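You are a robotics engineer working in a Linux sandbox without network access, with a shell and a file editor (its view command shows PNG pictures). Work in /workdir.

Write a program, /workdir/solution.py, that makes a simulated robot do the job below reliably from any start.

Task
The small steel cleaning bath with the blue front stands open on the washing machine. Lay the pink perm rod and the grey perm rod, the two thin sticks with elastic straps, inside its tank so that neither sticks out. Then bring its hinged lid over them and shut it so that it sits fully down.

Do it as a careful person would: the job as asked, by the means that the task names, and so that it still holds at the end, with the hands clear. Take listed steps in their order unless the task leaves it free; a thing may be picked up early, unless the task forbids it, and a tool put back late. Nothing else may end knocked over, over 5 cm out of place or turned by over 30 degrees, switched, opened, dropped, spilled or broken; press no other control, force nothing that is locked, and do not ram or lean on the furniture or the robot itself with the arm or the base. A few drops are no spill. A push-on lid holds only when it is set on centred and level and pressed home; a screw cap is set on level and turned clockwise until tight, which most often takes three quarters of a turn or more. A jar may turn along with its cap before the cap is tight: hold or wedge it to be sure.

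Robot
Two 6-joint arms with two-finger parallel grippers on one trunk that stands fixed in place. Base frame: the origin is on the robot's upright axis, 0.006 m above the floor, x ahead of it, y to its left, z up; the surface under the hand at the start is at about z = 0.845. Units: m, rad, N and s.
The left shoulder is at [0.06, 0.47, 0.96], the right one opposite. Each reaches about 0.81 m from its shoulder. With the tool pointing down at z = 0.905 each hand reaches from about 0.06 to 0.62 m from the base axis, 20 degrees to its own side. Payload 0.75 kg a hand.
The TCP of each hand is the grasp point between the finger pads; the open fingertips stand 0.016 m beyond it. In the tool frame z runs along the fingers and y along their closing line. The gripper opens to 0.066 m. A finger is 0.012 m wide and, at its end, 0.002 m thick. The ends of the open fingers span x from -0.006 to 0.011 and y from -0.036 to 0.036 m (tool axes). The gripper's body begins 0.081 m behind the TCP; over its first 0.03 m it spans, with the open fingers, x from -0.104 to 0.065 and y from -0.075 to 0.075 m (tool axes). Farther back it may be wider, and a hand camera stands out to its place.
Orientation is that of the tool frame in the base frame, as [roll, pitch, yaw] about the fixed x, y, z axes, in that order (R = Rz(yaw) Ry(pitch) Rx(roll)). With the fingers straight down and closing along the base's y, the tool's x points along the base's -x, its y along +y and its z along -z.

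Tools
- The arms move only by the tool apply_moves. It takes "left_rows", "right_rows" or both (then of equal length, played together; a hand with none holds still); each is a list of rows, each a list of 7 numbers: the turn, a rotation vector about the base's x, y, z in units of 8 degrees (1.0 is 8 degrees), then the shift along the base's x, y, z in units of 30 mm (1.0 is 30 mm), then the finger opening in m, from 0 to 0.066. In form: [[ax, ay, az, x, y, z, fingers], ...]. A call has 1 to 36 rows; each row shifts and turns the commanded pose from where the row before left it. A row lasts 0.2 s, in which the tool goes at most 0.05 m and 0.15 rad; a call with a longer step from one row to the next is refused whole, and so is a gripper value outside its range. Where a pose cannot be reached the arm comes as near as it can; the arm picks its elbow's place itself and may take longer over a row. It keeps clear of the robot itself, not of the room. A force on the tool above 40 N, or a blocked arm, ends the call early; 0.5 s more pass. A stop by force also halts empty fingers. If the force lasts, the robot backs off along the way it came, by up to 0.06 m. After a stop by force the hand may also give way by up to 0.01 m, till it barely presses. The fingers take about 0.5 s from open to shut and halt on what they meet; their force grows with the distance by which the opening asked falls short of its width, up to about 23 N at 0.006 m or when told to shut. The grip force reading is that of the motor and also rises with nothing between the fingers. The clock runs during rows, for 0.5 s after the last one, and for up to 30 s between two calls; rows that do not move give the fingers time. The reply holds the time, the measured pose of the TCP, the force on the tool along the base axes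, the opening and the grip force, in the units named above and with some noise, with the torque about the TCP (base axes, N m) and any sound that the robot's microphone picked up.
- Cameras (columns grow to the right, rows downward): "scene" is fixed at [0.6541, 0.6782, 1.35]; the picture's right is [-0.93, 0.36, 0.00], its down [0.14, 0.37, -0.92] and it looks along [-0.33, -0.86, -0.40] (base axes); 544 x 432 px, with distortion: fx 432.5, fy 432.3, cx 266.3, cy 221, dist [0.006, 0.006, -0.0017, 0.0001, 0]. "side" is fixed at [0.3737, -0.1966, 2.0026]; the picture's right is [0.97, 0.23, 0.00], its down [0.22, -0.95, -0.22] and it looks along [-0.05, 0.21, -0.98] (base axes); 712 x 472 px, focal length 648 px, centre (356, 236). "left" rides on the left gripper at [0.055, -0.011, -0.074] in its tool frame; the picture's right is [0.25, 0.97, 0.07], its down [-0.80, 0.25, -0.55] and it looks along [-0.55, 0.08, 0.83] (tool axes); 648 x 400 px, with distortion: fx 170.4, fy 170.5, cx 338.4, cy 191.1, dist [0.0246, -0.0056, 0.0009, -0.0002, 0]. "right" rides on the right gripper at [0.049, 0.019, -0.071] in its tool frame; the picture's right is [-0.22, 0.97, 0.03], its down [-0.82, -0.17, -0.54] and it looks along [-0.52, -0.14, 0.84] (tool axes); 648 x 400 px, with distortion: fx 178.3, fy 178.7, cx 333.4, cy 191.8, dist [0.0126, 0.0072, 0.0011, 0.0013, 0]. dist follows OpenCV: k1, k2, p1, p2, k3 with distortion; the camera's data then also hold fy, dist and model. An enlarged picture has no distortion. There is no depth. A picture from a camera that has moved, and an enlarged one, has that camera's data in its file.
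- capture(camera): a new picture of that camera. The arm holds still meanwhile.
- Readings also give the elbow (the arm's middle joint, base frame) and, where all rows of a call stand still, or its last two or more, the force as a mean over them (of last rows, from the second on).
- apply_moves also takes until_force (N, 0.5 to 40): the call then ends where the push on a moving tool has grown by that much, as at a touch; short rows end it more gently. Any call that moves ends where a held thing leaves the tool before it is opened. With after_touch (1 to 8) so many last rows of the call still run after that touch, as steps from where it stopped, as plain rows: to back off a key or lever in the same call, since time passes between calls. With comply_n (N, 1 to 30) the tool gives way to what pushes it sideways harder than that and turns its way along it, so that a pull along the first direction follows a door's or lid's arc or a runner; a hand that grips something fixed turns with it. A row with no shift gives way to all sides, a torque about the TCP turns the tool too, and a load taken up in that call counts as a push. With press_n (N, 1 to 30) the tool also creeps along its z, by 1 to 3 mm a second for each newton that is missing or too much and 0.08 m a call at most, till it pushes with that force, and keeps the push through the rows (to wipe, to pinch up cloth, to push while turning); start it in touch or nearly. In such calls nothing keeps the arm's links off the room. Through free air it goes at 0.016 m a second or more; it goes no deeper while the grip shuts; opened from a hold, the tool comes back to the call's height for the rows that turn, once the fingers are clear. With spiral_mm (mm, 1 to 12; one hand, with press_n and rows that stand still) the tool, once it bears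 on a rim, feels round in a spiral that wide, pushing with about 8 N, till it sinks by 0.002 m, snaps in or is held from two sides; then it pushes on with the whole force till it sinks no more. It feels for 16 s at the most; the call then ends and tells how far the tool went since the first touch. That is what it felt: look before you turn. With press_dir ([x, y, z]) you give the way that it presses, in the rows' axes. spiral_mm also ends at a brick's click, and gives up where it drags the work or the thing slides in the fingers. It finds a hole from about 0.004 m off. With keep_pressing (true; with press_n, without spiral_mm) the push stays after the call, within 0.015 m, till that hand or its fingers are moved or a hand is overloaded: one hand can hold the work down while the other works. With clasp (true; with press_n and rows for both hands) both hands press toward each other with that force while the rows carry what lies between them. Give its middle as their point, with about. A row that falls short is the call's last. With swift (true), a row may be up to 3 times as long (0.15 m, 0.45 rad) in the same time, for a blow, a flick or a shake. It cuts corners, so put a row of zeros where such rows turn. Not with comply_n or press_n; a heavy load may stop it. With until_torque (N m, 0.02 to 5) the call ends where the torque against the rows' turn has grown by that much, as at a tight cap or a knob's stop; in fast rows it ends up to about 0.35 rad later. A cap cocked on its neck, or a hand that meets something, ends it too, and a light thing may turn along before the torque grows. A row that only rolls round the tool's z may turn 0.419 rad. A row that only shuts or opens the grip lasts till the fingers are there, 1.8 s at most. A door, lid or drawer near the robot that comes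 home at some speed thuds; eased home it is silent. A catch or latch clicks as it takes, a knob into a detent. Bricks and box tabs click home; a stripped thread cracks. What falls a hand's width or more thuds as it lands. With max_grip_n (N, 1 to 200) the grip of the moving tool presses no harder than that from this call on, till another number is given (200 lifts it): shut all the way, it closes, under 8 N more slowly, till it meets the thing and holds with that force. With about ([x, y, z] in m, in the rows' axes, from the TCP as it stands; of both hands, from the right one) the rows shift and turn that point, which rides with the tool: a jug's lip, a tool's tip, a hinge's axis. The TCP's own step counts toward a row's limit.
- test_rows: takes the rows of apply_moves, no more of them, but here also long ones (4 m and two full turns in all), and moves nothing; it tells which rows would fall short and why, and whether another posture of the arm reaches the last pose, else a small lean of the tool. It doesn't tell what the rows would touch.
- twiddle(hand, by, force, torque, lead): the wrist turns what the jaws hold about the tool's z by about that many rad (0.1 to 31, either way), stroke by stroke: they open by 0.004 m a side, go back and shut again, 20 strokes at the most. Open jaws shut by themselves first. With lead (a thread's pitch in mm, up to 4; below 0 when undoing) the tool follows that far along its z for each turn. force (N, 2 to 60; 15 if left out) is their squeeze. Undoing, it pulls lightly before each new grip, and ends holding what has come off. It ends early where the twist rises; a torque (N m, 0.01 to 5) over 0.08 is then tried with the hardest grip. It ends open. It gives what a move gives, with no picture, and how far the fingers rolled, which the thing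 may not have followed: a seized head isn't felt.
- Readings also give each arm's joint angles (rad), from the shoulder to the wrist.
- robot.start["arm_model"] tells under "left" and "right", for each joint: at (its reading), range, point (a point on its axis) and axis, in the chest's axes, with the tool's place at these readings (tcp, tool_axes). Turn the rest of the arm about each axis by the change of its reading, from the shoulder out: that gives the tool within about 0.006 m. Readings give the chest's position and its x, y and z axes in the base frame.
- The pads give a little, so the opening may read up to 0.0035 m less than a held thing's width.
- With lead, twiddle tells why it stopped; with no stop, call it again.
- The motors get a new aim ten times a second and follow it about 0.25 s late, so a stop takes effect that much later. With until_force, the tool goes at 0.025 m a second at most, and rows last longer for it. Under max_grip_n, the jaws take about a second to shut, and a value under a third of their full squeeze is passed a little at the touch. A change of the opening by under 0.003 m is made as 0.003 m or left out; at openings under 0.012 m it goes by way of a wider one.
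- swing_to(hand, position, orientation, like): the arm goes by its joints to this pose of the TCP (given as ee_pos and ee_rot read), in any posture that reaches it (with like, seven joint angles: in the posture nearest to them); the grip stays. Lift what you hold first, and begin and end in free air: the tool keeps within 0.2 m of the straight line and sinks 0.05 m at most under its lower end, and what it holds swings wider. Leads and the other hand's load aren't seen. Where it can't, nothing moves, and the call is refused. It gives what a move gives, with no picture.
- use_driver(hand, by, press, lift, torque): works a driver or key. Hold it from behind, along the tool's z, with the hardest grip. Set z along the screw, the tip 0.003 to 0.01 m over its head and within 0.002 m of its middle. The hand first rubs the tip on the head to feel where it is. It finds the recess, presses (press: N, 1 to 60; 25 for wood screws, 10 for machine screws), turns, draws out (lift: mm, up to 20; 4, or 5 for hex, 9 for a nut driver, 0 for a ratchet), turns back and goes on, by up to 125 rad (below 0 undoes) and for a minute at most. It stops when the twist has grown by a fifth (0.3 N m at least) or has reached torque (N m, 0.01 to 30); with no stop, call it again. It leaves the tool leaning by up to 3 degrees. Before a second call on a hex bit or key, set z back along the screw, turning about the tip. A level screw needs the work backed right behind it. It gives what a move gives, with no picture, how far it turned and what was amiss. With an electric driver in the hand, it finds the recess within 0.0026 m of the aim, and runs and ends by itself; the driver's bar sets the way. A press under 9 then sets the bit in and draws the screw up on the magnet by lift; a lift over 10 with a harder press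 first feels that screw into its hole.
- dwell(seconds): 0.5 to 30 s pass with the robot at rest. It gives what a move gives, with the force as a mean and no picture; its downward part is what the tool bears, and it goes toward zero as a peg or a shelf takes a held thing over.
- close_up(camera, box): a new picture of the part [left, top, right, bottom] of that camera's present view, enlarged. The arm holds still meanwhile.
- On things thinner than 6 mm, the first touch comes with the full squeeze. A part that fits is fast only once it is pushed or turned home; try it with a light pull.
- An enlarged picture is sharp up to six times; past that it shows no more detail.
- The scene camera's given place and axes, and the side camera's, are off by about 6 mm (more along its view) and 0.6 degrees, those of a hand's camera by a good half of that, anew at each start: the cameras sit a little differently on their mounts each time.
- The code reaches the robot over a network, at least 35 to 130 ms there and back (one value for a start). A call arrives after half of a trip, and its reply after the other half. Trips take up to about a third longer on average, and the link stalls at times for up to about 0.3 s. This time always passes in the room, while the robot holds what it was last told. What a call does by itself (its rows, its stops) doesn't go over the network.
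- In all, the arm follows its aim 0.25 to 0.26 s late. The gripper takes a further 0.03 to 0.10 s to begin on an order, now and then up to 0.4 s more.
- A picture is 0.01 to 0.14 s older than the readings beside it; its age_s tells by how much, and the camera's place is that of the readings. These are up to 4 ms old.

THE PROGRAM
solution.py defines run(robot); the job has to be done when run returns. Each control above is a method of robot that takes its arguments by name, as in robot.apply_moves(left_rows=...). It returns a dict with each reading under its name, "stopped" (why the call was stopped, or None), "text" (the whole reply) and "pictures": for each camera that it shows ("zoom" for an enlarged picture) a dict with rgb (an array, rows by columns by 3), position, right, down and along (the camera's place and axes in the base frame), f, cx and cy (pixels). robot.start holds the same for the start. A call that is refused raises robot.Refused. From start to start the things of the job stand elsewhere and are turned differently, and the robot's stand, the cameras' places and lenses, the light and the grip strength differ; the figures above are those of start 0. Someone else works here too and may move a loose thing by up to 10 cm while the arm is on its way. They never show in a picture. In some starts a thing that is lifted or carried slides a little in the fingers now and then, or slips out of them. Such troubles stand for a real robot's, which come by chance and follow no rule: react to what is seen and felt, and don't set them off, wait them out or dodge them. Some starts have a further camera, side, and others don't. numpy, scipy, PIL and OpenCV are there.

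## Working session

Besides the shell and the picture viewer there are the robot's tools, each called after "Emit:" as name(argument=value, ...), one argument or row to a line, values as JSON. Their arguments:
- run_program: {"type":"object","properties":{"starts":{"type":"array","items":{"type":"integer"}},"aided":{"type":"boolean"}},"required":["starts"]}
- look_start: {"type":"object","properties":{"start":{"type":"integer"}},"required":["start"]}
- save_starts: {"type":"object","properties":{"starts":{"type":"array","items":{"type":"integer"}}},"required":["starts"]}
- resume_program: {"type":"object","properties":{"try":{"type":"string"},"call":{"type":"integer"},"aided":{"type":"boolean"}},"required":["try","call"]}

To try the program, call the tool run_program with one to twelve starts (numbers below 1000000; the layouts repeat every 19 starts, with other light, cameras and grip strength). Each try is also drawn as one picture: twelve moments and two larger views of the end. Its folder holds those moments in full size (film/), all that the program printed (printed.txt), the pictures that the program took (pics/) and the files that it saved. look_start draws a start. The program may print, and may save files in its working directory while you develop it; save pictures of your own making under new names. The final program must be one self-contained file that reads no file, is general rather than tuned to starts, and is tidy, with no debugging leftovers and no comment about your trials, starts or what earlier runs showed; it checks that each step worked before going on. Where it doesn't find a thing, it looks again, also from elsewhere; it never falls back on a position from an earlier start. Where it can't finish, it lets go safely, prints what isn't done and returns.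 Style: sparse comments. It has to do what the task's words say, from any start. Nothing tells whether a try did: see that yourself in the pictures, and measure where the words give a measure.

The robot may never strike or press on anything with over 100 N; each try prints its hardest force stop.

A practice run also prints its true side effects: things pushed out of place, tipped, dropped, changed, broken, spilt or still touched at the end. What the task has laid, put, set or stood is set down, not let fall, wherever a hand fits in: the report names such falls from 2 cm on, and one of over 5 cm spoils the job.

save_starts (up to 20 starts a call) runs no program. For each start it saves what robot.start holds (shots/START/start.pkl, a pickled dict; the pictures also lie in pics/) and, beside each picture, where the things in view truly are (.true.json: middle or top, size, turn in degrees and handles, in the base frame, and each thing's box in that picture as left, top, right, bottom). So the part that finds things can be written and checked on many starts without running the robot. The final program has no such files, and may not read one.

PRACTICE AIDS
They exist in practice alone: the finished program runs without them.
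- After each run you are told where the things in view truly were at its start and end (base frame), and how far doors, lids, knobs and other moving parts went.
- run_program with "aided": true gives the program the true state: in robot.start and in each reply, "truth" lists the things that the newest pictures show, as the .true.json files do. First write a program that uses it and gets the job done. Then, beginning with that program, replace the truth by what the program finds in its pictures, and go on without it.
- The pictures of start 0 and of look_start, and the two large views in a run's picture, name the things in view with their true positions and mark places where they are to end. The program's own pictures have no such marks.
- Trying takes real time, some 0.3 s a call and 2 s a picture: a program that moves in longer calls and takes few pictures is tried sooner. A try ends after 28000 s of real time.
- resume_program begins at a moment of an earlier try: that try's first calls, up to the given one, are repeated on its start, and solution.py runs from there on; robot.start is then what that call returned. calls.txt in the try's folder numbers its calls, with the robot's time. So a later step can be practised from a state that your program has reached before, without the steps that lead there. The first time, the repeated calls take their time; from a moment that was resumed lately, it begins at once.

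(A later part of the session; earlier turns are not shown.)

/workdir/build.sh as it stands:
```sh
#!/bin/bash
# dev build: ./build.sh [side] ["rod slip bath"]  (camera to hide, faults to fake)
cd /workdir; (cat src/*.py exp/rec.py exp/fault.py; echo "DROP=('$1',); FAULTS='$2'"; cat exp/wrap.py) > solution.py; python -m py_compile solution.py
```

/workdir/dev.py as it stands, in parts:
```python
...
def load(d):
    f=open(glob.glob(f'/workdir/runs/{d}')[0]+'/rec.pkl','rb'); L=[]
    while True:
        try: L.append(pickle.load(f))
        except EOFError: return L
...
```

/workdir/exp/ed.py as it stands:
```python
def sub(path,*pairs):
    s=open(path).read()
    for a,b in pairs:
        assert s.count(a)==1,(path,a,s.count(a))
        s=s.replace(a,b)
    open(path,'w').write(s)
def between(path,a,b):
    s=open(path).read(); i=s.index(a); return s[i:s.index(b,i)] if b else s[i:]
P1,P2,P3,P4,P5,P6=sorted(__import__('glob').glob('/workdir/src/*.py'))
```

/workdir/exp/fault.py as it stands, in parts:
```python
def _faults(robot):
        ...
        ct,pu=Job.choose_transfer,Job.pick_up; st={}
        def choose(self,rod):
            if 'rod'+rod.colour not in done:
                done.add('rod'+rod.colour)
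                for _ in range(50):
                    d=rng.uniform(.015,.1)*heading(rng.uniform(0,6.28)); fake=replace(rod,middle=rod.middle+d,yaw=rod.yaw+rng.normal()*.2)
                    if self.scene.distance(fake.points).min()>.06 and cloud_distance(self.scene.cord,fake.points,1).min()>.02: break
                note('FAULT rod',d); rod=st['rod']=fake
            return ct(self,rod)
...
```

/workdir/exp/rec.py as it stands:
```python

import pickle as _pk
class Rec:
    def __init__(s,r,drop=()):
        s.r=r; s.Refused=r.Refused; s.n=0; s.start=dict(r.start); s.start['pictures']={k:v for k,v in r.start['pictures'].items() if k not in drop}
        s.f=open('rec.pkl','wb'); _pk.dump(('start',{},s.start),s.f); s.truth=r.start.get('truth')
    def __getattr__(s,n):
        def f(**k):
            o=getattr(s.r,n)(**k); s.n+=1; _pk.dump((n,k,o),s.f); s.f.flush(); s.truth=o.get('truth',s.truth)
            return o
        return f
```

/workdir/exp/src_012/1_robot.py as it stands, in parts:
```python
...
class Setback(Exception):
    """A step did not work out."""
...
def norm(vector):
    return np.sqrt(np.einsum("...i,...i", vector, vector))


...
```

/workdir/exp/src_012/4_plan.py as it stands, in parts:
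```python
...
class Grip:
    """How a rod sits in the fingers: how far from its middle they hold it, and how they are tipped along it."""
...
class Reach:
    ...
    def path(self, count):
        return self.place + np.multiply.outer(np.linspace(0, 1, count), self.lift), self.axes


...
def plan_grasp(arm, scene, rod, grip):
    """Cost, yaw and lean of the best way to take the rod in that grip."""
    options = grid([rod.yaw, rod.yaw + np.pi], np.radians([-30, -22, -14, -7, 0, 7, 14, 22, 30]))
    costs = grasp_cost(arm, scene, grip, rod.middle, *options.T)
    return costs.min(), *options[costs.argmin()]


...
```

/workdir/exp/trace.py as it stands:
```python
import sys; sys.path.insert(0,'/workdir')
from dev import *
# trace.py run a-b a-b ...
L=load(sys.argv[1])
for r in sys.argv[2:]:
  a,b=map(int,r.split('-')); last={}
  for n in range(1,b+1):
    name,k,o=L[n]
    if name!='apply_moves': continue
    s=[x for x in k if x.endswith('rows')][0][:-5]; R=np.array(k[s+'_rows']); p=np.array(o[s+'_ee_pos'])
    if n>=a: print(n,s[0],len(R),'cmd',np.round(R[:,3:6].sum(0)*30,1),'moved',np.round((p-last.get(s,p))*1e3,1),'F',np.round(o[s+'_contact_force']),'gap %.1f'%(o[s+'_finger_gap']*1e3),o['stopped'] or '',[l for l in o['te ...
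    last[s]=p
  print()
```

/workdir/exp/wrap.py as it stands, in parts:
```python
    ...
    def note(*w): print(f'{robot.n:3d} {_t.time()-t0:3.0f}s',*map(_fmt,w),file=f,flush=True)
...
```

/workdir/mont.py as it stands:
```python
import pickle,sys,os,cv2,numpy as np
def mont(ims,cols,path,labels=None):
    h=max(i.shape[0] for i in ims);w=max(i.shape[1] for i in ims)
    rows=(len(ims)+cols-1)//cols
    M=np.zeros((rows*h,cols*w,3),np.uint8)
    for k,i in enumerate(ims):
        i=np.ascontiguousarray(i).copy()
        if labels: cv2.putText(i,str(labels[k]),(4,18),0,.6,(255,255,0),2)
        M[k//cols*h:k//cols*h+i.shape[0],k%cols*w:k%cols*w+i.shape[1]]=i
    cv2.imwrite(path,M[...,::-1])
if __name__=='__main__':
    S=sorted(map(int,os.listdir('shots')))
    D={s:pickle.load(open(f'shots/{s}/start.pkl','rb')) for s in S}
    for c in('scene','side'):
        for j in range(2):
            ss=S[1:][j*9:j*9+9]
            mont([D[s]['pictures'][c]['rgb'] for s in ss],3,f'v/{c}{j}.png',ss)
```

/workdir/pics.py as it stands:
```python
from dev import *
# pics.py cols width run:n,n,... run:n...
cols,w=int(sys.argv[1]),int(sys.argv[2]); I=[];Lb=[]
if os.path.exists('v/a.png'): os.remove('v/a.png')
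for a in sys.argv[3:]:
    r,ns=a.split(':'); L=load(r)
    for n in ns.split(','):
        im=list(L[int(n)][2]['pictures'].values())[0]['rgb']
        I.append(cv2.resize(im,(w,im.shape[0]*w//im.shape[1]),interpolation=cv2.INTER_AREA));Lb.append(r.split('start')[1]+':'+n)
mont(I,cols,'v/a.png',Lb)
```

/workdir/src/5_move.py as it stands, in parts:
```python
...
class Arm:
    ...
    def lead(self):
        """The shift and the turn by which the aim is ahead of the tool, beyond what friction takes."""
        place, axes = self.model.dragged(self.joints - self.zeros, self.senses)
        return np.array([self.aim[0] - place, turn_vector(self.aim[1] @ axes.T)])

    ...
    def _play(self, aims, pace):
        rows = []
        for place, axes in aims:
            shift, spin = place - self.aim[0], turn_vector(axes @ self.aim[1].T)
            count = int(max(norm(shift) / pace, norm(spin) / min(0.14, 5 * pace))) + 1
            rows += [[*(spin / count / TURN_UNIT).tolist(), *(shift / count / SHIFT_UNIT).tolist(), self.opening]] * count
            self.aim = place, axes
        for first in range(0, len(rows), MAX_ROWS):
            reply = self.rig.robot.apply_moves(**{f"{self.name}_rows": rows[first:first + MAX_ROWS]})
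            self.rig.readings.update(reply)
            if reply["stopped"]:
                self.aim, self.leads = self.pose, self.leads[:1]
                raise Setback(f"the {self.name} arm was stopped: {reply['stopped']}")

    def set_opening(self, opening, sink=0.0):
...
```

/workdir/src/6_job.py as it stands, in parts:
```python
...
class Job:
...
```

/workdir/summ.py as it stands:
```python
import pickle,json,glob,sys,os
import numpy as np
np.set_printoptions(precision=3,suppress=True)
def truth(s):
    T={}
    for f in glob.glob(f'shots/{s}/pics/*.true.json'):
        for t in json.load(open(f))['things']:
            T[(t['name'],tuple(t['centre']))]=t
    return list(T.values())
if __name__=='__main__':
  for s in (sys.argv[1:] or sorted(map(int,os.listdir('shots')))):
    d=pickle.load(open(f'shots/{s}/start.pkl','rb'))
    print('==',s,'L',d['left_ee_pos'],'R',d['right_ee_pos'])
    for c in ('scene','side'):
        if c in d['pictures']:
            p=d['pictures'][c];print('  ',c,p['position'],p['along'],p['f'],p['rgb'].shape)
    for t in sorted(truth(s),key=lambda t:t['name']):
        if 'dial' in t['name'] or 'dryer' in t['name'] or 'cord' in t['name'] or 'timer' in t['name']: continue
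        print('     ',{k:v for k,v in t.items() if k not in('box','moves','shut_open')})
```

```bash
cd /workdir && for r in 013_start318159 013_start446527 013_start579887 013_start775714; do echo $r; python exp/trace.py $r 140-164 | grep -B3 -A3 thud | cut -c1-150; done
```

```text
013_start318159
155 r 3 cmd [ -5.4   2.2 -14.4] moved [ -5.    3.5 -14.4] F [-6. -7. -0.] gap 0.0  
156 r 3 cmd [-1.6  1.5 -8.9] moved [-1.9  0.5 -9.9] F [-8. -8. -1.] gap 0.0  
157 r 3 cmd [-1.1  1.2 -3.9] moved [-2.   0.7 -4.7] F [-13. -15.  -5.] gap 0.0  
158 r 3 cmd [ 0.  -0.9 -7.3] moved [ 0.2  0.9 -2.9] F [-14. -15.  -1.] gap 0.0  ['heard: thud']
159 r 3 cmd [ 0.4 -0.6  2.7] moved [ 1.1  1.5 -0.3] F [9. 8. 9.] gap 0.0  
160 r 3 cmd [-0.1 -1.9 -8.8] moved [ 0.1  0.2 -0.1] F [ 7.  8. 11.] gap 0.0  
161 r 3 cmd [-0.7 -1.9 -5.8] moved [-0.2 -0.4  0.1] F [14. 17. 15.] gap 0.0  
013_start446527
153 r 4 cmd [-0.3  1.2 -4. ] moved [-0.5  1.  -4.6] F [-11. -12.  -4.] gap 0.0  
154 r 3 cmd [-0.8 -1.1 -7.2] moved [ 0.3  0.3 -3.4] F [-5. -4.  0.] gap 0.0  
155 r 3 cmd [-0.2 -0.6  3.6] moved [ 0.  -0.4 -3.7] F [10.  9.  6.] gap 0.0  
156 r 3 cmd [-0.1 -0.3  1.7] moved [-0.4  1.3 -4.8] F [16. 16.  6.] gap 0.0  ['heard: thud']
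157 r 4 cmd [  0.8  -1.  -12.8] moved [ 0.3  0.4 -0.1] F [3. 4. 4.] gap 0.0  
158 r 3 cmd [-0.2 -1.2 -8.5] moved [ 0.1  0.  -0.1] F [ 7.  6. 11.] gap 0.0  
159 r 3 cmd [ 0.2 -1.9 -4. ] moved [0. 0. 0.] F [ 4.  6. 11.] gap 0.0  
013_start579887
149 l 3 cmd [ -1.8   0.2 -14.4] moved [ -2.9   0.2 -15.1] F [ 4. -2.  7.] gap 0.0  
150 l 3 cmd [ 2.1 -0.8 -0.9] moved [-2.  -0.6 -6.5] F [-16.  15.  -6.] gap 0.0  
151 l 3 cmd [ 1.7  2.3 -6.9] moved [ 3.4  0.5 -3.3] F [ 2. -4.  7.] gap 0.0  
152 l 3 cmd [-2.5 -1.6 -0.8] moved [-0.1  0.2 -2. ] F [ 9. -8. 12.] gap 0.0  ['heard: thud']
153 l 3 cmd [-1.6 -1.2 -5.3] moved [ 0.3 -0.2  0.3] F [11. -8. 16.] gap 0.0  
154 l 3 cmd [-0.3 -0.8 -4.2] moved [0.  0.  0.1] F [ 2.  0. 13.] gap 0.0  
155 l 3 cmd [-0.5 -0.6 -2.6] moved [0.  0.3 0. ] F [-7.  9.  8.] gap 0.0  
013_start775714
153 l 3 cmd [ -1.5  -1.2 -12.1] moved [ -1.2  -1.4 -12.3] F [ 2. -2.  5.] gap 0.0  
154 l 3 cmd [-0.8 -0.5 -3.1] moved [-0.3 -0.5 -3.4] F [ 2. -0.  6.] gap 0.0  
155 l 3 cmd [-1.2  0.7 -4.6] moved [-1.   0.5 -3.9] F [ 2. -0.  6.] gap 0.0  
156 l 3 cmd [ 0.1 -0.2 -2.7] moved [ 0.6 -1.2 -2.1] F [ 6. -5. 14.] gap 0.0  ['heard: thud']
157 l 3 cmd [ 0.   1.3 -5.3] moved [-0.1  0.1 -0.1] F [ 5. -7. 17.] gap 0.0  
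158 l 3 cmd [ 0.1  1.3 -3.9] moved [0.  0.1 0.2] F [-3.  3. 11.] gap 0.0  
159 l 1 cmd [0.  0.  7.1] moved [-0.8  1.   0.2] F [-7.  8.  2.] gap 0.0  
```

```bash
cd /workdir && python - <<'E'
exec(open('/workdir/exp/ed.py').read())
sub(P5,('''            if reply["stopped"]:
                self.aim, self.leads = self.pose, self.leads[:1]
                raise Setback(f"the {self.name} arm was stopped: {reply['stopped']}")
''','''            if reply["stopped"] or "out of reach" in reply["text"]:
                self._halt(reply["stopped"] or "its aim is out of reach")
        if norm(self.lead[0]) > 0.06:
            self._halt("it does not follow its aim")

    def _halt(self, reason):
        self.aim, self.leads = self.pose, self.leads[:1]
        raise Setback(f"the {self.name} arm was stopped: {reason}")
'''))
sub('exp/fault.py',("        def choose(self,rod):\n","        def choose(self,rod):\n            st.clear()\n"))
E
python - <<'E'
from dev import *
import glob,os
from scipy.spatial.transform import Rotation as R
mx=[]
for d in sorted(glob.glob('runs/01[23]*')):
    L=load(os.path.basename(d)); st=L[0][2]; aim={s:np.array(st[s+'_ee_pos']) for s in('left','right')}; m=0
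    for name,k,o in L[1:]:
        if name=='apply_moves':
            (key,rows),=k.items(); s=key[:-5]; aim[s]=aim[s]+np.array(rows)[:,3:6].sum(0)*.03
            m=max(m,np.linalg.norm(aim[s]-o[s+'_ee_pos']))
    mx.append(round(m*1e3))
print(mx)
E
```

```text
[33, 33, 30, 29, 32, 28, 35, 29, 36, 35, 35, 28, 32, 35, 37, 34, 33, 31]
```

```bash
cd /workdir && cat >> exp/fault.py <<'E'
    if 'slide' in FAULTS:
        pu2=Job.pick_up
        def pick2(self,rod,arm,grip):
            base=plan_grasp(arm,self.scene,rod,grip)[0]
            for _ in range(30):
                g=Grip(np.clip(grip.offset+rng.choice([-1,1])*rng.uniform(.005,.01),-.031,.031),grip.pitch+rng.choice([-1,1])*rng.uniform(.1,.25))
                if plan_grasp(arm,self.scene,rod,g)[0]<base+3: break
            else: g=grip
            note('FAULT slide',grip,g); pu2(self,rod,arm,g); self.held=grip
        Job.pick_up=pick2
E
./build.sh "" "bath slide" && python - <<'E'
import random
random.seed(7)
print([19*random.randint(5,52000)+L for L in [3,4,7,10,12,6,18,0]])
E
```

```text
[403316, 187933, 491727, 810626, 60223, 90294, 667374, 117287]
```

Emit:
run_program(
  starts=[403316,187933,491727,810626,60223,90294],
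)

```text
start 403316: the program ran to its end; ended at 545 s after 240 calls; force stops 0; side effects: none; picture: runs/015_start403316/film.png
truly, at the start (base frame, m): perm rod middle [0.433, 0.162, 0.86], turned 170.0 degrees; ultrasonic bath middle [0.517, 0.036, 0.914], turned 14.0 degrees; perm rod middle [0.567, -0.264, 0.86], turned 42.0 degrees; ultrasonic bath lid middle [0.5, 0.101, 1.051], turned to 92.5 degrees (shut 0.0, open 100.0); tumble dryer water tank middle [0.398, -0.499, 0.771], slid to 0.0 (shut 0.0, open 0.2); washer start button middle [0.325, -0.309, 0.763], slid to -0.0 (shut 0.0, open 0.002); tumble dryer program dial middle [0.334, -0.689, 0.779], turned to -0.0 degrees (shut 0.0, open 315.0)
truly, at the end (base frame, m): perm rod middle [0.522, 0.044, 0.943], turned 78.0 degrees; ultrasonic bath middle [0.517, 0.036, 0.914], turned 14.0 degrees; perm rod middle [0.485, 0.045, 0.948], turned 6.0 degrees; ultrasonic bath lid middle [0.518, 0.032, 0.979], turned to -0.0 degrees (shut 0.0, open 100.0)
truly, parts that move: ultrasonic bath lid turns from 0 (shut) to 100 (open) degrees: 92.5 at the start, -0 to 92.5 on the way, -0 at the end; tumble dryer water tank slides from 0 (shut) to 200 (open) mm: 0 at the start, 0 to 0 on the way, 0 at the end; washer start button slides from 0 (shut) to 2 (open) mm: -0 at the start, -0 to -0 on the way, -0 at the end; tumble dryer program dial turns from 0 (shut) to 315 (open) degrees: -0 at the start, -0 to -0 on the way, -0 at the end; ultrasonic bath timer turns from 0 (shut) to 240 (open) degrees: 0 at the start, 0 to 0 on the way, 0 at the end; washer soap drawer slides from 0 (shut) to 200 (open) mm: 0 at the start, 0 to 0 on the way, 0 at the end; washer program dial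 turns from 0 (shut) to 315 (open) degrees: -0 at the start, -0 to -0 on the way, -0 at the end; washer power button slides from 0 (shut) to 2 (open) mm: -0 at the start, -0 to -0 on the way, -0 at the end
Setback: the bath is not where it was
Setback: the left hand does not see the bath where it should be
Both rods lie in the tank and the lid is shut.

start 187933: the program ran to its end; ended at 464 s after 215 calls; force stops 0; side effects: none; picture: runs/015_start187933/film.png
truly, at the start (base frame, m): perm rod middle [0.503, -0.12, 0.856], turned -157.0 degrees; ultrasonic bath middle [0.535, 0.034, 0.91], turned -120.0 degrees; perm rod middle [0.412, 0.283, 0.856], turned 151.0 degrees; ultrasonic bath lid middle [0.601, -0.004, 1.046], turned to 100.0 degrees (shut 0.0, open 100.0); ultrasonic bath timer middle [0.444, 0.03, 0.904], turned to 0.0 degrees (shut 0.0, open 240.0); tumble dryer water tank middle [0.382, -0.416, 0.767], slid to 0.0 (shut 0.0, open 0.2); tumble dryer program dial middle [0.314, -0.605, 0.775], turned to -0.0 degrees (shut 0.0, open 315.0); washer program dial middle [0.285, 0.034, 0.775], turned to -0.0 degrees (shut 0.0, open 315.0); washer soap drawer middle [0.362, 0.221, 0.768], slid to 0.0 (shut 0.0, open 0.2)
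truly, at the end (base frame, m): perm rod middle [0.547, -0.002, 0.941], turned 48.0 degrees; ultrasonic bath middle [0.564, 0.005, 0.91], turned -90.0 degrees; perm rod middle [0.573, -0.053, 0.941], turned -165.0 degrees; ultrasonic bath lid middle [0.56, 0.005, 0.976], turned to -0.0 degrees (shut 0.0, open 100.0)
truly, parts that move: ultrasonic bath lid turns from 0 (shut) to 100 (open) degrees: 100 at the start, -0 to 100 on the way, -0 at the end; ultrasonic bath timer turns from 0 (shut) to 240 (open) degrees: 0 at the start, 0 to 0 on the way, 0 at the end; tumble dryer water tank slides from 0 (shut) to 200 (open) mm: 0 at the start, 0 to 0 on the way, 0 at the end; tumble dryer program dial turns from 0 (shut) to 315 (open) degrees: -0 at the start, -0 to -0 on the way, -0 at the end; washer program dial turns from 0 (shut) to 315 (open) degrees: -0 at the start, -0 to -0 on the way, -0 at the end; washer soap drawer slides from 0 (shut) to 200 (open) mm: 0 at the start, 0 to 0 on the way, 0 at the end; washer power button slides from 0 (shut) to 2 (open) mm: -0 at the start, -0 to -0 on the way, -0 at the end; washer start button slides from 0 (shut) to 2 (open) mm: -0 at the start, -0 to -0 on the way, -0 at the end
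Setback: the bath is not where it was
Setback: the bath is not where it was
Both rods lie in the tank and the lid is shut.

start 491727: the program ran to its end; ended at 449 s after 207 calls; force stops 0; side effects: none; picture: runs/015_start491727/film.png
truly, at the start (base frame, m): perm rod middle [0.369, -0.193, 0.855], turned -125.0 degrees; ultrasonic bath middle [0.488, 0.043, 0.909], turned -99.0 degrees; perm rod middle [0.32, 0.171, 0.855], turned 9.0 degrees; ultrasonic bath lid middle [0.556, 0.032, 1.046], turned to 93.0 degrees (shut 0.0, open 100.0); ultrasonic bath timer middle [0.406, 0.005, 0.903], turned to 0.0 degrees (shut 0.0, open 240.0); washer program dial middle [0.274, 0.015, 0.774], turned to -0.0 degrees (shut 0.0, open 315.0); washer power button middle [0.285, -0.14, 0.758], slid to -0.0 (shut 0.0, open 0.002); ultrasonic bath cord middle [0.558, -0.126, 0.863]; washer soap drawer middle [0.363, 0.197, 0.767], slid to 0.0 (shut 0.0, open 0.2); washer start button middle [0.287, -0.245, 0.758], slid to -0.0 (shut 0.0, open 0.002)
truly, at the end (base frame, m): perm rod middle [0.495, 0.042, 0.94], turned -158.0 degrees; ultrasonic bath middle [0.488, 0.043, 0.909], turned -99.0 degrees; perm rod middle [0.477, 0.003, 0.94], turned -22.0 degrees; ultrasonic bath lid middle [0.485, 0.043, 0.974], turned to -0.0 degrees (shut 0.0, open 100.0)
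truly, parts that move: ultrasonic bath lid turns from 0 (shut) to 100 (open) degrees: 93 at the start, -0 to 93 on the way, -0 at the end; ultrasonic bath timer turns from 0 (shut) to 240 (open) degrees: 0 at the start, 0 to 0 on the way, 0 at the end; washer program dial turns from 0 (shut) to 315 (open) degrees: -0 at the start, -0 to -0 on the way, -0 at the end; washer power button slides from 0 (shut) to 2 (open) mm: -0 at the start, -0 to -0 on the way, -0 at the end; washer soap drawer slides from 0 (shut) to 200 (open) mm: 0 at the start, 0 to 0 on the way, 0 at the end; washer start button slides from 0 (shut) to 2 (open) mm: -0 at the start, -0 to -0 on the way, -0 at the end; tumble dryer water tank slides from 0 (shut) to 200 (open) mm: 0 at the start, 0 to 0 on the way, 0 at the end; tumble dryer program dial turns from 0 (shut) to 315 (open) degrees: -0 at the start, -0 to -0 on the way, -0 at the end
Setback: the bath is not where it was
Setback: the bath is not where it was
Both rods lie in the tank and the lid is shut.

start 810626: the program ran to its end; ended at 479 s after 215 calls; force stops 1, the hardest at 40 N; side effects: none; picture: runs/015_start810626/film.png
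truly, at the start (base frame, m): perm rod middle [0.646, 0.201, 0.859], turned -83.0 degrees; ultrasonic bath middle [0.455, 0.004, 0.912], turned 3.0 degrees; perm rod middle [0.645, -0.245, 0.859], turned -31.0 degrees; ultrasonic bath lid middle [0.452, 0.073, 1.049], turned to 93.3 degrees (shut 0.0, open 100.0); tumble dryer water tank middle [0.383, -0.442, 0.77], slid to 0.0 (shut 0.0, open 0.2); tumble dryer program dial middle [0.284, -0.617, 0.778], turned to -0.0 degrees (shut 0.0, open 315.0)
truly, at the end (base frame, m): perm rod middle [0.486, 0.004, 0.941], turned -42.0 degrees; ultrasonic bath middle [0.455, 0.004, 0.912], turned 3.0 degrees; perm rod middle [0.447, 0.001, 0.945], turned 71.0 degrees; ultrasonic bath lid middle [0.455, 0.0, 0.978], turned to -0.0 degrees (shut 0.0, open 100.0)
truly, parts that move: ultrasonic bath lid turns from 0 (shut) to 100 (open) degrees: 93.3 at the start, -0 to 93.4 on the way, -0 at the end; tumble dryer water tank slides from 0 (shut) to 200 (open) mm: 0 at the start, 0 to 0 on the way, 0 at the end; tumble dryer program dial turns from 0 (shut) to 315 (open) degrees: -0 at the start, -0 to -0 on the way, -0 at the end; ultrasonic bath timer turns from 0 (shut) to 240 (open) degrees: 0 at the start, 0 to 0 on the way, 0 at the end; washer program dial turns from 0 (shut) to 315 (open) degrees: -0 at the start, -0 to -0 on the way, -0 at the end; washer power button slides from 0 (shut) to 2 (open) mm: -0 at the start, -0 to -0 on the way, -0 at the end; washer start button slides from 0 (shut) to 2 (open) mm: -0 at the start, -0 to -0 on the way, -0 at the end; washer soap drawer slides from 0 (shut) to 200 (open) mm: 0 at the start, 0 to 0 on the way, 0 at the end
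Setback: the bath is not where it was
Setback: the right arm was stopped: stopped in row 3 (right hand): the force on the tool passed its limit at 40 N (the readings are from after the stop); the commanded pose is now the measured one
Setback: the bath is not where it was
Both rods lie in the tank and the lid is shut.

start 60223: the program ran to its end; ended at 451 s after 204 calls; force stops 0; side effects: none; picture: runs/015_start60223/film.png
truly, at the start (base frame, m): perm rod middle [0.385, -0.159, 0.855], turned -75.0 degrees; ultrasonic bath middle [0.39, 0.093, 0.909], turned -96.0 degrees; perm rod middle [0.521, 0.227, 0.855], turned -128.0 degrees; ultrasonic bath lid middle [0.458, 0.086, 1.046], turned to 93.1 degrees (shut 0.0, open 100.0); ultrasonic bath timer middle [0.31, 0.05, 0.903], turned to 0.0 degrees (shut 0.0, open 240.0); tumble dryer water tank middle [0.322, -0.391, 0.767], slid to 0.0 (shut 0.0, open 0.2); tumble dryer program dial middle [0.229, -0.569, 0.775], turned to -0.0 degrees (shut 0.0, open 315.0); washer soap drawer middle [0.391, 0.243, 0.768], slid to 0.0 (shut 0.0, open 0.2); washer program dial middle [0.288, 0.069, 0.775], turned to -0.0 degrees (shut 0.0, open 315.0)
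truly, at the end (base frame, m): perm rod middle [0.406, 0.067, 0.94], turned 89.0 degrees; ultrasonic bath middle [0.39, 0.093, 0.909], turned -96.0 degrees; perm rod middle [0.389, 0.134, 0.94], turned 2.0 degrees; ultrasonic bath lid middle [0.386, 0.093, 0.975], turned to -0.0 degrees (shut 0.0, open 100.0)
truly, parts that move: ultrasonic bath lid turns from 0 (shut) to 100 (open) degrees: 93.1 at the start, -0 to 93.1 on the way, -0 at the end; ultrasonic bath timer turns from 0 (shut) to 240 (open) degrees: 0 at the start, 0 to 0 on the way, 0 at the end; tumble dryer water tank slides from 0 (shut) to 200 (open) mm: 0 at the start, 0 to 0 on the way, 0 at the end; tumble dryer program dial turns from 0 (shut) to 315 (open) degrees: -0 at the start, -0 to -0 on the way, -0 at the end; washer soap drawer slides from 0 (shut) to 200 (open) mm: 0 at the start, 0 to 0 on the way, 0 at the end; washer program dial turns from 0 (shut) to 315 (open) degrees: -0 at the start, -0 to -0 on the way, -0 at the end; washer power button slides from 0 (shut) to 2 (open) mm: -0 at the start, -0 to -0 on the way, -0 at the end; washer start button slides from 0 (shut) to 2 (open) mm: -0 at the start, -0 to -0 on the way, -0 at the end
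Setback: the bath is not where it was
Setback: the bath is not where it was
Both rods lie in the tank and the lid is shut.

start 90294: the program ran to its end; ended at 458 s after 210 calls; force stops 0; side effects: none; picture: runs/015_start90294/film.png
truly, at the start (base frame, m): perm rod middle [0.46, 0.25, 0.863], turned -81.0 degrees; ultrasonic bath middle [0.387, 0.02, 0.917], turned -133.0 degrees; perm rod middle [0.394, -0.228, 0.863], turned -1.0 degrees; ultrasonic bath lid middle [0.443, -0.033, 1.053], turned to 100.0 degrees (shut 0.0, open 100.0); tumble dryer water tank middle [0.328, -0.421, 0.774], slid to 0.0 (shut 0.0, open 0.2); tumble dryer program dial middle [0.247, -0.605, 0.782], turned to -0.0 degrees (shut 0.0, open 315.0)
truly, at the end (base frame, m): perm rod middle [0.447, 0.054, 0.945], turned -97.0 degrees; ultrasonic bath middle [0.427, 0.038, 0.917], turned -106.0 degrees; perm rod middle [0.422, 0.033, 0.951], turned 169.0 degrees; ultrasonic bath lid middle [0.423, 0.039, 0.982], turned to -0.0 degrees (shut 0.0, open 100.0)
truly, parts that move: ultrasonic bath lid turns from 0 (shut) to 100 (open) degrees: 100 at the start, -0 to 100 on the way, -0 at the end; tumble dryer water tank slides from 0 (shut) to 200 (open) mm: 0 at the start, 0 to 0 on the way, 0 at the end; tumble dryer program dial turns from 0 (shut) to 315 (open) degrees: -0 at the start, -0 to -0 on the way, -0 at the end; ultrasonic bath timer turns from 0 (shut) to 240 (open) degrees: 0 at the start, 0 to 0 on the way, 0 at the end; washer soap drawer slides from 0 (shut) to 200 (open) mm: 0 at the start, 0 to 0 on the way, 0 at the end; washer program dial turns from 0 (shut) to 315 (open) degrees: -0 at the start, -0 to -0 on the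 way, -0 at the end; washer power button slides from 0 (shut) to 2 (open) mm: -0 at the start, -0 to -0 on the way, -0 at the end; washer start button slides from 0 (shut) to 2 (open) mm: -0 at the start, -0 to -0 on the way, -0 at the end
Setback: the bath is not where it was
Setback: the bath is not where it was
Both rods lie in the tank and the lid is shut.
```

```bash
cd /workdir && for r in 187933 90294 810626; do echo == $r; grep -E "FAULT|SETBACK|track|follow|register|stroke|touch|watch" runs/015_start$r/log.txt | cut -c1-150; done
```

```text
== 187933
 18  79s register right 0.7053 1.773 [ 0.426  0.685 -0.52 ] [-1.083  0.895 -1.308]
 21  96s register right 0.7729 2.964 [-0.511 -0.128 -0.553] [ 5.9 -4.   0.9]
 24 115s register right 0.6657 2.283 [-0.099  0.028  0.209] [ 2.2  2.  -0.7]
 25 124s FAULT slide <off 0 pitch 30> <off -5 pitch 40>
 29 145s watch 0.8078 2.829
 38 158s touch 0.003479
 50 199s register right 0.7651 1.56 [-0.186  0.292  0.329] [3.9 2.8 2. ]
 51 200s watch 0.7484 2.348
 53 213s register right 0.8497 1.284 [ 0.446 -0.052 -0.017] [ 0.915 -1.262  0.296]
 69 246s register right 0.8535 1.563 [-0.138  0.1    0.168] [1.057 0.138 0.746]
 74 271s register left 0.6973 0.4659 [ 0.995  0.161 -0.254] [-0.6  0.3 -4.4]
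 75 274s FAULT bath plan [ 0.021 -0.022  0.   ] <bath [0.558 0.016 0.85 ] -117.2 lid 100.4>
 75 278s FAULT slide <off 9 pitch 8> <off 16 pitch -3>
 81 298s watch 0.1857 2.812
 81 299s track <bath [0.537 0.038 0.85 ] -120.4 lid 100.3> 1.138 -0.6027
 81 299s SETBACK the bath is not where it was
 87 316s watch 0.2066 2.815
 87 318s track <bath [0.537 0.038 0.85 ] -120.4 lid 100.3> 1.162 -0.5447
 91 330s follow <bath [0.537 0.038 0.85 ] -120.3 lid 100.5>
 95 347s register left 0.6169 0.4755 [ 0.184  0.139 -0.146] [-1.229  0.719 -0.915]
 98 361s register left 0.6196 1.874 [-1.081 -0.613 -0.52 ] [-2. -3. -9.]
 99 372s FAULT slide <off 0 pitch 5> <off 5 pitch 13>
102 389s watch 0.8024 2.829
114 409s touch -0.006232
121 435s register left 0.8267 0.425 [0.135 0.13  0.344] [ 0.125  0.965 -1.074]
122 437s watch 0.7604 2.502
125 450s register left 0.7985 0.4331 [0.018 0.028 0.117] [ 0.163  0.036 -0.014]
142 489s register left 0.8214 0.7258 [ 0.278  0.061 -0.538] [ 1.3  1.6 -0.4]
143 492s register left 0.7886 0.7542 [-0.008 -0.109 -0.441] [-0.586 -0.229  0.175]
143 492s FAULT bath lid [0.038 0.046 0.   ] <bath [0.575 0.084 0.85 ] -120.0 lid 100.5>
143 496s stroke right 0.6044
146 517s register right 0.5602 2.438 [ 2.8 -2.6  1. ] [ 5.9  9.  10.6]
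152 691s watch 0.06751 2.754
152 693s track <bath [0.567 0.008 0.85 ] -90.2 lid 100.3> 1.095 -0.9157
152 693s SETBACK the bath is not where it was
159 923s watch 0.06033 2.809
159 924s track <bath [0.566 0.008 0.85 ] -90.3 lid 99.9> 1.426 -0.9543
163 935s follow <bath [0.567 0.009 0.85 ] -90.2 lid 100.6>
163 937s stroke right 1.82
165 947s register right 0.8421 3.599 [-0.008  0.26  -0.459] [-1.297  0.448 -0.218]
169 961s watch 0.7544 3.77
183 1000s watch 0.6094 3.267
183 1001s track <bath [0.566 0.008 0.85 ] -90.2 lid 38.2> 1.122 0.6839
187 1011s follow <bath [0.567 0.009 0.85 ] -90.5 lid 37.7>
187 1013s stroke right 0.6184
189 1025s register right 0.8232 3.384 [-0.31   0.357 -0.617] [-1.4  3.2 -0.2]
192 1037s watch 0.6763 1.604
210 1085s register right 0.7578 2.413 [-0.104 -0.352 -0.558] [-4.5  0.5 -1.7]
213 1097s watch 0.6566 2.903
215 1098s follow <bath [0.568 0.009 0.85 ] -90.5 lid 0.0>
== 90294
 16  89s register left 0.6564 2.016 [-0.191 -0.301  0.193] [-0.9 10.2  0. ]
 17  96s FAULT slide <off 0 pitch 0> <off -7 pitch 11>
 20 112s watch 0.7907 3.629
 31 129s touch -0.006253
 38 152s register left 0.7982 1.516 [ 0.17  -1.048 -0.052] [ 1.6 -6.7  0.9]
 39 154s watch 0.7154 2.15
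 42 166s register left 0.8278 1.544 [ 0.087 -0.238  0.108] [-0.521 -0.113 -0.243]
 58 201s register left 0.855 1.748 [ 0.073 -0.194  0.083] [-0.305 -0.056 -0.014]
 65 231s register right 0.7096 0.3154 [ 0.199  0.196 -0.856] [ 3.6  1.6 -1.6]
 66 233s FAULT bath plan [0.015 0.056 0.   ] <bath [0.406 0.077 0.856] -128.3 lid 100.4>
 66 238s FAULT slide <off -0 pitch 23> <off -6 pitch 33>
 69 254s watch 0.1063 3.561
 69 254s track <bath [0.391 0.02  0.856] -132.7 lid 100.4> 1.357 -1.046
 69 254s SETBACK the bath is not where it was
 75 270s watch 0.09009 3.556
 75 271s track <bath [0.391 0.02  0.856] -132.7 lid 100.4> 1.377 -1.102
 79 284s follow <bath [0.391 0.02  0.856] -132.8 lid 100.4>
 86 312s register right 0.6639 0.3001 [ 0.17   0.296 -0.969] [ 4.2  1.9 -2.2]
 87 323s FAULT slide <off -1 pitch 18> <off 8 pitch 11>
 90 341s watch 0.7917 3.63
103 361s touch -0.01005
111 389s register right 0.8305 0.4455 [ 0.053  0.362 -0.001] [ 1.8  1.2 -3.4]
112 391s watch 0.7426 3.273
114 402s register right 0.8157 0.3731 [0.299 0.278 0.028] [-1.8  1.8  0.3]
131 447s register right 0.8527 0.6332 [-0.133  0.055 -0.283] [ 0.354 -0.509  0.336]
133 462s register right 0.8779 1.051 [-0.798  0.519 -0.269] [1.8 2.1 3.5]
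135 476s register right 0.7989 2.092 [ 0.894 -0.134 -0.38 ] [ 5.9 -2.1  1.5]
138 496s register left 0.781 2.88 [ 0.059 -0.032  0.131] [-4.9  0.6 -1.5]
139 499s register left 0.7765 2.881 [0.087 0.005 0.133] [-0.412 -0.669  0.11 ]
139 500s FAULT bath lid [-0.012  0.057  0.   ] <bath [0.379 0.077 0.856] -129.4 lid 100.4>
139 502s stroke right 0.1619
142 521s register right 0.8088 0.9582 [3.3 1.7 2.8] [-2.4 37.6 -3.6]
146 549s watch 0.05135 3.535
146 550s track <bath [0.431 0.038 0.855] -106.0 lid 92.4> 1.394 -1.232
146 550s SETBACK the bath is not where it was
153 571s watch 0.06382 3.535
153 572s track <bath [0.431 0.039 0.856] -106.0 lid 92.4> 1.421 -1.189
157 581s follow <bath [0.431 0.038 0.855] -106.1 lid 93.3>
157 583s stroke right 0.3596
159 594s register right 0.7464 2.464 [ 0.508  0.605 -0.305] [ 4.6 -2.  -0.6]
163 607s watch 0.7892 3.534
177 643s watch 0.8154 2.951
179 645s follow <bath [0.431 0.039 0.856] -106.1 lid 46.4>
179 649s stroke right 0.2938
181 661s register right 0.7142 2.465 [ 0.002 -0.09  -0.628] [ 1.   2.  -1.9]
184 672s watch 0.7972 2.886
205 729s register right 0.7155 1.343 [ 0.401 -0.256  0.094] [ 0.2 -2.  -2. ]
208 740s watch 0.7833 2.6
210 742s follow <bath [0.431 0.039 0.856] -106.0 lid 0.0>
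== 810626
 18  81s register left 0.6585 1.059 [-0.349 -0.455  0.158] [ 1.6 -0.1 -4.8]
 19  83s FAULT bath plan [-0.055 -0.016  0.   ] <bath [ 0.401 -0.007  0.852] 6.2 lid 93.1>
 19 113s FAULT slide <off 8 pitch -26> <off 16 pitch -12>
 23 141s watch 0.2841 3.584
 23 142s track <bath [0.455 0.009 0.852] 3.2 lid 93.1> 1.403 -0.4155
 23 142s SETBACK the bath is not where it was
 29 159s watch 0.3052 3.586
 29 159s track <bath [0.455 0.009 0.852] 3.2 lid 93.1> 1.451 -0.3401
 33 169s follow <bath [0.456 0.009 0.852] 3.3 lid 93.2>
 37 182s register left 0.7183 1.109 [ 0.677  0.052 -0.292] [-0.9  3.   4.7]
 38 201s FAULT slide <off 2 pitch -24> <off -8 pitch -10>
 41 225s watch 0.7711 3.579
 49 236s touch 0.003028
 56 260s register left 0.7459 1.813 [0.153 0.349 0.27 ] [ 3.2 -0.9  4.7]
 57 262s watch 0.6911 2.837
 59 274s register left 0.7386 1.809 [-0.018  0.152 -0.052] [-0.2  0.3 -2. ]
 75 309s register left 0.7877 1.959 [-0.153 -0.036  0.078] [ 0.595  0.177 -0.142]
 80 342s register right 0.685 1.292 [ 0.147 -0.83  -0.065] [ 1.5 -3.5 -1.2]
 81 354s FAULT slide <off -8 pitch 29> <off 1 pitch 42>
 87 382s watch 0.7788 3.579
 97 401s touch 0.004115
105 437s register right 0.798 1.305 [0.173 0.49  0.195] [-0.7 12.9  4. ]
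106 438s watch 0.7415 2.237
108 453s register right 0.847 1.395 [-0.622  0.093 -0.042] [0.897 1.215 1.165]
113 469s SETBACK the right arm was stopped: stopped in row 3 (right hand): the force on the tool passed its limit at 40 N (the readings are from after
118 480s watch 0.7186 2.277
120 483s follow <bath [0.456 0.008 0.852] 3.1 lid 93.3>
122 505s register right 0.8653 1.559 [ 0.009 -0.165  0.132] [ 0.618 -1.26   0.809]
123 507s watch 0.748 2.392
126 519s register right 0.868 1.531 [-0.215 -0.131  0.02 ] [-0.188  0.646 -0.232]
142 563s register right 0.8936 1.694 [-0.18  -0.041 -0.054] [-0.21   0.249  0.021]
143 567s register right 0.8948 1.695 [-0.118 -0.111  0.015] [-0.132  0.125 -0.253]
143 567s FAULT bath lid [0.03  0.024 0.   ] <bath [0.485 0.032 0.852] 3.6 lid 93.3>
143 569s stroke left 0.1619
146 605s register left 0.7417 2.635 [ 0.731 -0.435  0.598] [22.  14.1 -0.4]
151 634s watch 0.2352 3.587
151 635s track <bath [0.456 0.009 0.852] 3.2 lid 93.2> 1.426 -0.5913
151 635s SETBACK the bath is not where it was
158 662s watch 0.2343 3.587
158 663s track <bath [0.456 0.009 0.852] 3.2 lid 93.2> 1.424 -0.5946
162 673s follow <bath [0.456 0.009 0.852] 3.3 lid 93.2>
162 676s stroke left 0.1619
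164 688s register left 0.7798 3.064 [ 0.595 -0.001 -0.078] [-6.2 -6.9 -1.1]
168 703s watch 0.7845 3.579
182 738s watch 0.723 3.239
184 739s follow <bath [0.456 0.008 0.852] 3.3 lid 47.7>
184 742s stroke left 0.3039
186 754s register left 0.8635 1.936 [-0.143  0.667 -0.238] [-1.7  2.1  2.4]
190 768s watch 0.7533 3.14
210 820s register left 0.8522 1.945 [-0.47  -0.222  0.194] [ 0.2  2.  -1.5]
213 832s watch 0.748 3.02
215 834s follow <bath [0.456 0.009 0.852] 3.3 lid 0.0>
```

```bash
cd /workdir && python exp/trace.py 015_start810626 104-141 | cut -c1-150; grep -E "plan|drop" runs/015_start810626/log.txt | cut -c1-150; python pics.py 3 520 015_start810626:108,118,119,120,126,142
```

```text
104 r 13 cmd [-49.6  76.5 -20.7] moved [-50.6  75.3   5.4] F [-17. -21.  -8.] gap 11.5  
107 r 27 cmd [-13.8   5.3  -8.8] moved [-13.8   4.3  -6.7] F [-15. -20.  -7.] gap 11.5  
109 r 5 cmd [  5.   -2.1 -20.9] moved [  2.5   1.8 -16.7] F [3. 5. 7.] gap 11.5  
110 r 5 cmd [  7.4   2.3 -17.9] moved [  7.4   1.2 -18.2] F [1. 2. 6.] gap 11.5  
111 r 5 cmd [  7.8   5.7 -14.7] moved [  6.5   3.3 -21.2] F [-17. -19.  -2.] gap 11.5  
112 r 4 cmd [ 4.9  3.4 -8.9] moved [ 2.8  2.4 -5.6] F [-19. -22.   1.] gap 11.5  
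113 r 3 cmd [ 3.1  1.6 -6.1] moved [ 0.8 -0.5 -1.8] F [4. 4. 6.] gap 11.5 stopped in row 3 (right hand): the force on the tool passed its limit at 40 
114 r 4 cmd [-5.8 -1.6 36.4] moved [-4.  -1.3 14.2] F [  1.  -1. -10.] gap 11.5  
115 r 3 cmd [-6.4 -2.2 13.5] moved [-6.6 -0.5 13.7] F [-0. -0. -9.] gap 11.5  
116 r 4 cmd [-6.5 -6.6 23.6] moved [-5.3 -6.2 25.5] F [ -0.  -1. -10.] gap 11.5  
117 r 4 cmd [-10.1  -4.6  26.1] moved [-9.3 -4.  26.8] F [  0.  -1. -10.] gap 11.5  
121 r 26 cmd [-42.3   2.  -37.3] moved [-44.8  -2.   -8.9] F [-13. -18.  -8.] gap 11.5  
124 r 27 cmd [-2.3  2.7 -2.4] moved [-2.8  2.4 -1.6] F [ -9. -13.  -4.] gap 11.5  
125 r 3 cmd [ 0.9  0.4 -7.4] moved [ 0.4  0.6 -6.9] F [ -9. -14.  -3.] gap 11.5  
127 r 5 cmd [  5.7   0.7 -20.8] moved [  4.7   3.4 -17. ] F [2. 3. 7.] gap 11.5  
128 r 5 cmd [  4.4   2.9 -18. ] moved [  4.5   2.8 -18. ] F [2. 2. 6.] gap 11.5  
129 r 5 cmd [  4.7   3.5 -18. ] moved [  4.4   3.8 -18.3] F [2. 3. 7.] gap 11.5  
130 r 4 cmd [ 2.8  1.5 -9.4] moved [ 2.4  1.4 -9.4] F [3. 4. 7.] gap 11.5  
131 r 3 cmd [ 1.7  0.9 -4.7] moved [ 1.6  0.3 -3.4] F [2. 5. 7.] gap 11.5  
132 r 3 cmd [ 1.   2.2 -2.3] moved [ 0.3 -0.1 -7.5] F [-10. -13.   0.] gap 11.5  
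133 r 3 cmd [ 2.2  2.7 -4.2] moved [ 2.4  2.5 -3.6] F [-9. -9.  1.] gap 11.5  
134 r 3 cmd [ 1.   0.9 -2. ] moved [ 0.3  0.1 -3.3] F [-15. -18.  -0.] gap 11.5  
135 r 1 cmd [0. 0. 0.] moved [0. 0. 0.] F [-15. -18.  -1.] gap 11.5  
136 r 4 cmd [0. 0. 0.] moved [ 1.7 -0.1 -0.4] F [-11. -14.  -0.] gap 19.5  
137 r 4 cmd [-3.9 -1.7 35.6] moved [-2.7 -0.9  7.5] F [ -0.  -1. -10.] gap 19.5  
138 r 4 cmd [-5.9 -4.2 20.1] moved [-4.5 -3.5 20.4] F [ -0.  -1. -10.] gap 19.5  
139 r 4 cmd [-7.3 -5.7 23.4] moved [-6.9 -3.7 23.5] F [ 0. -1. -9.] gap 19.5  
140 r 4 cmd [-7.6 -7.5 27.8] moved [-7.  -8.1 28.4] F [ -0.   1. -10.] gap 19.5  
141 r 4 cmd [0. 0. 0.] moved [-0.2 -0.3  0.2] F [  1.   0. -10.] gap 65.9  

 19  83s FAULT bath plan [-0.055 -0.016  0.   ] <bath [ 0.401 -0.007  0.852] 6.2 lid 93.1>
 19 113s plan left 0.7313 6.008 <off 8 pitch -26> True 0.008016
 38 201s plan left 0.788 5.286 <off 2 pitch -24> True 0.008961
 68 296s drop left -0.0008933 [-0.037  1.039 -0.893] gap 0.0115
 81 354s plan right 0.4193 1.969 <off -8 pitch 29> True 0.01815
120 486s plan right 0 2.195 <off -8 pitch 29> True 0.01904
135 544s drop left -0.00047 [-0.402 -0.513 -0.47 ] gap 0.0115
```

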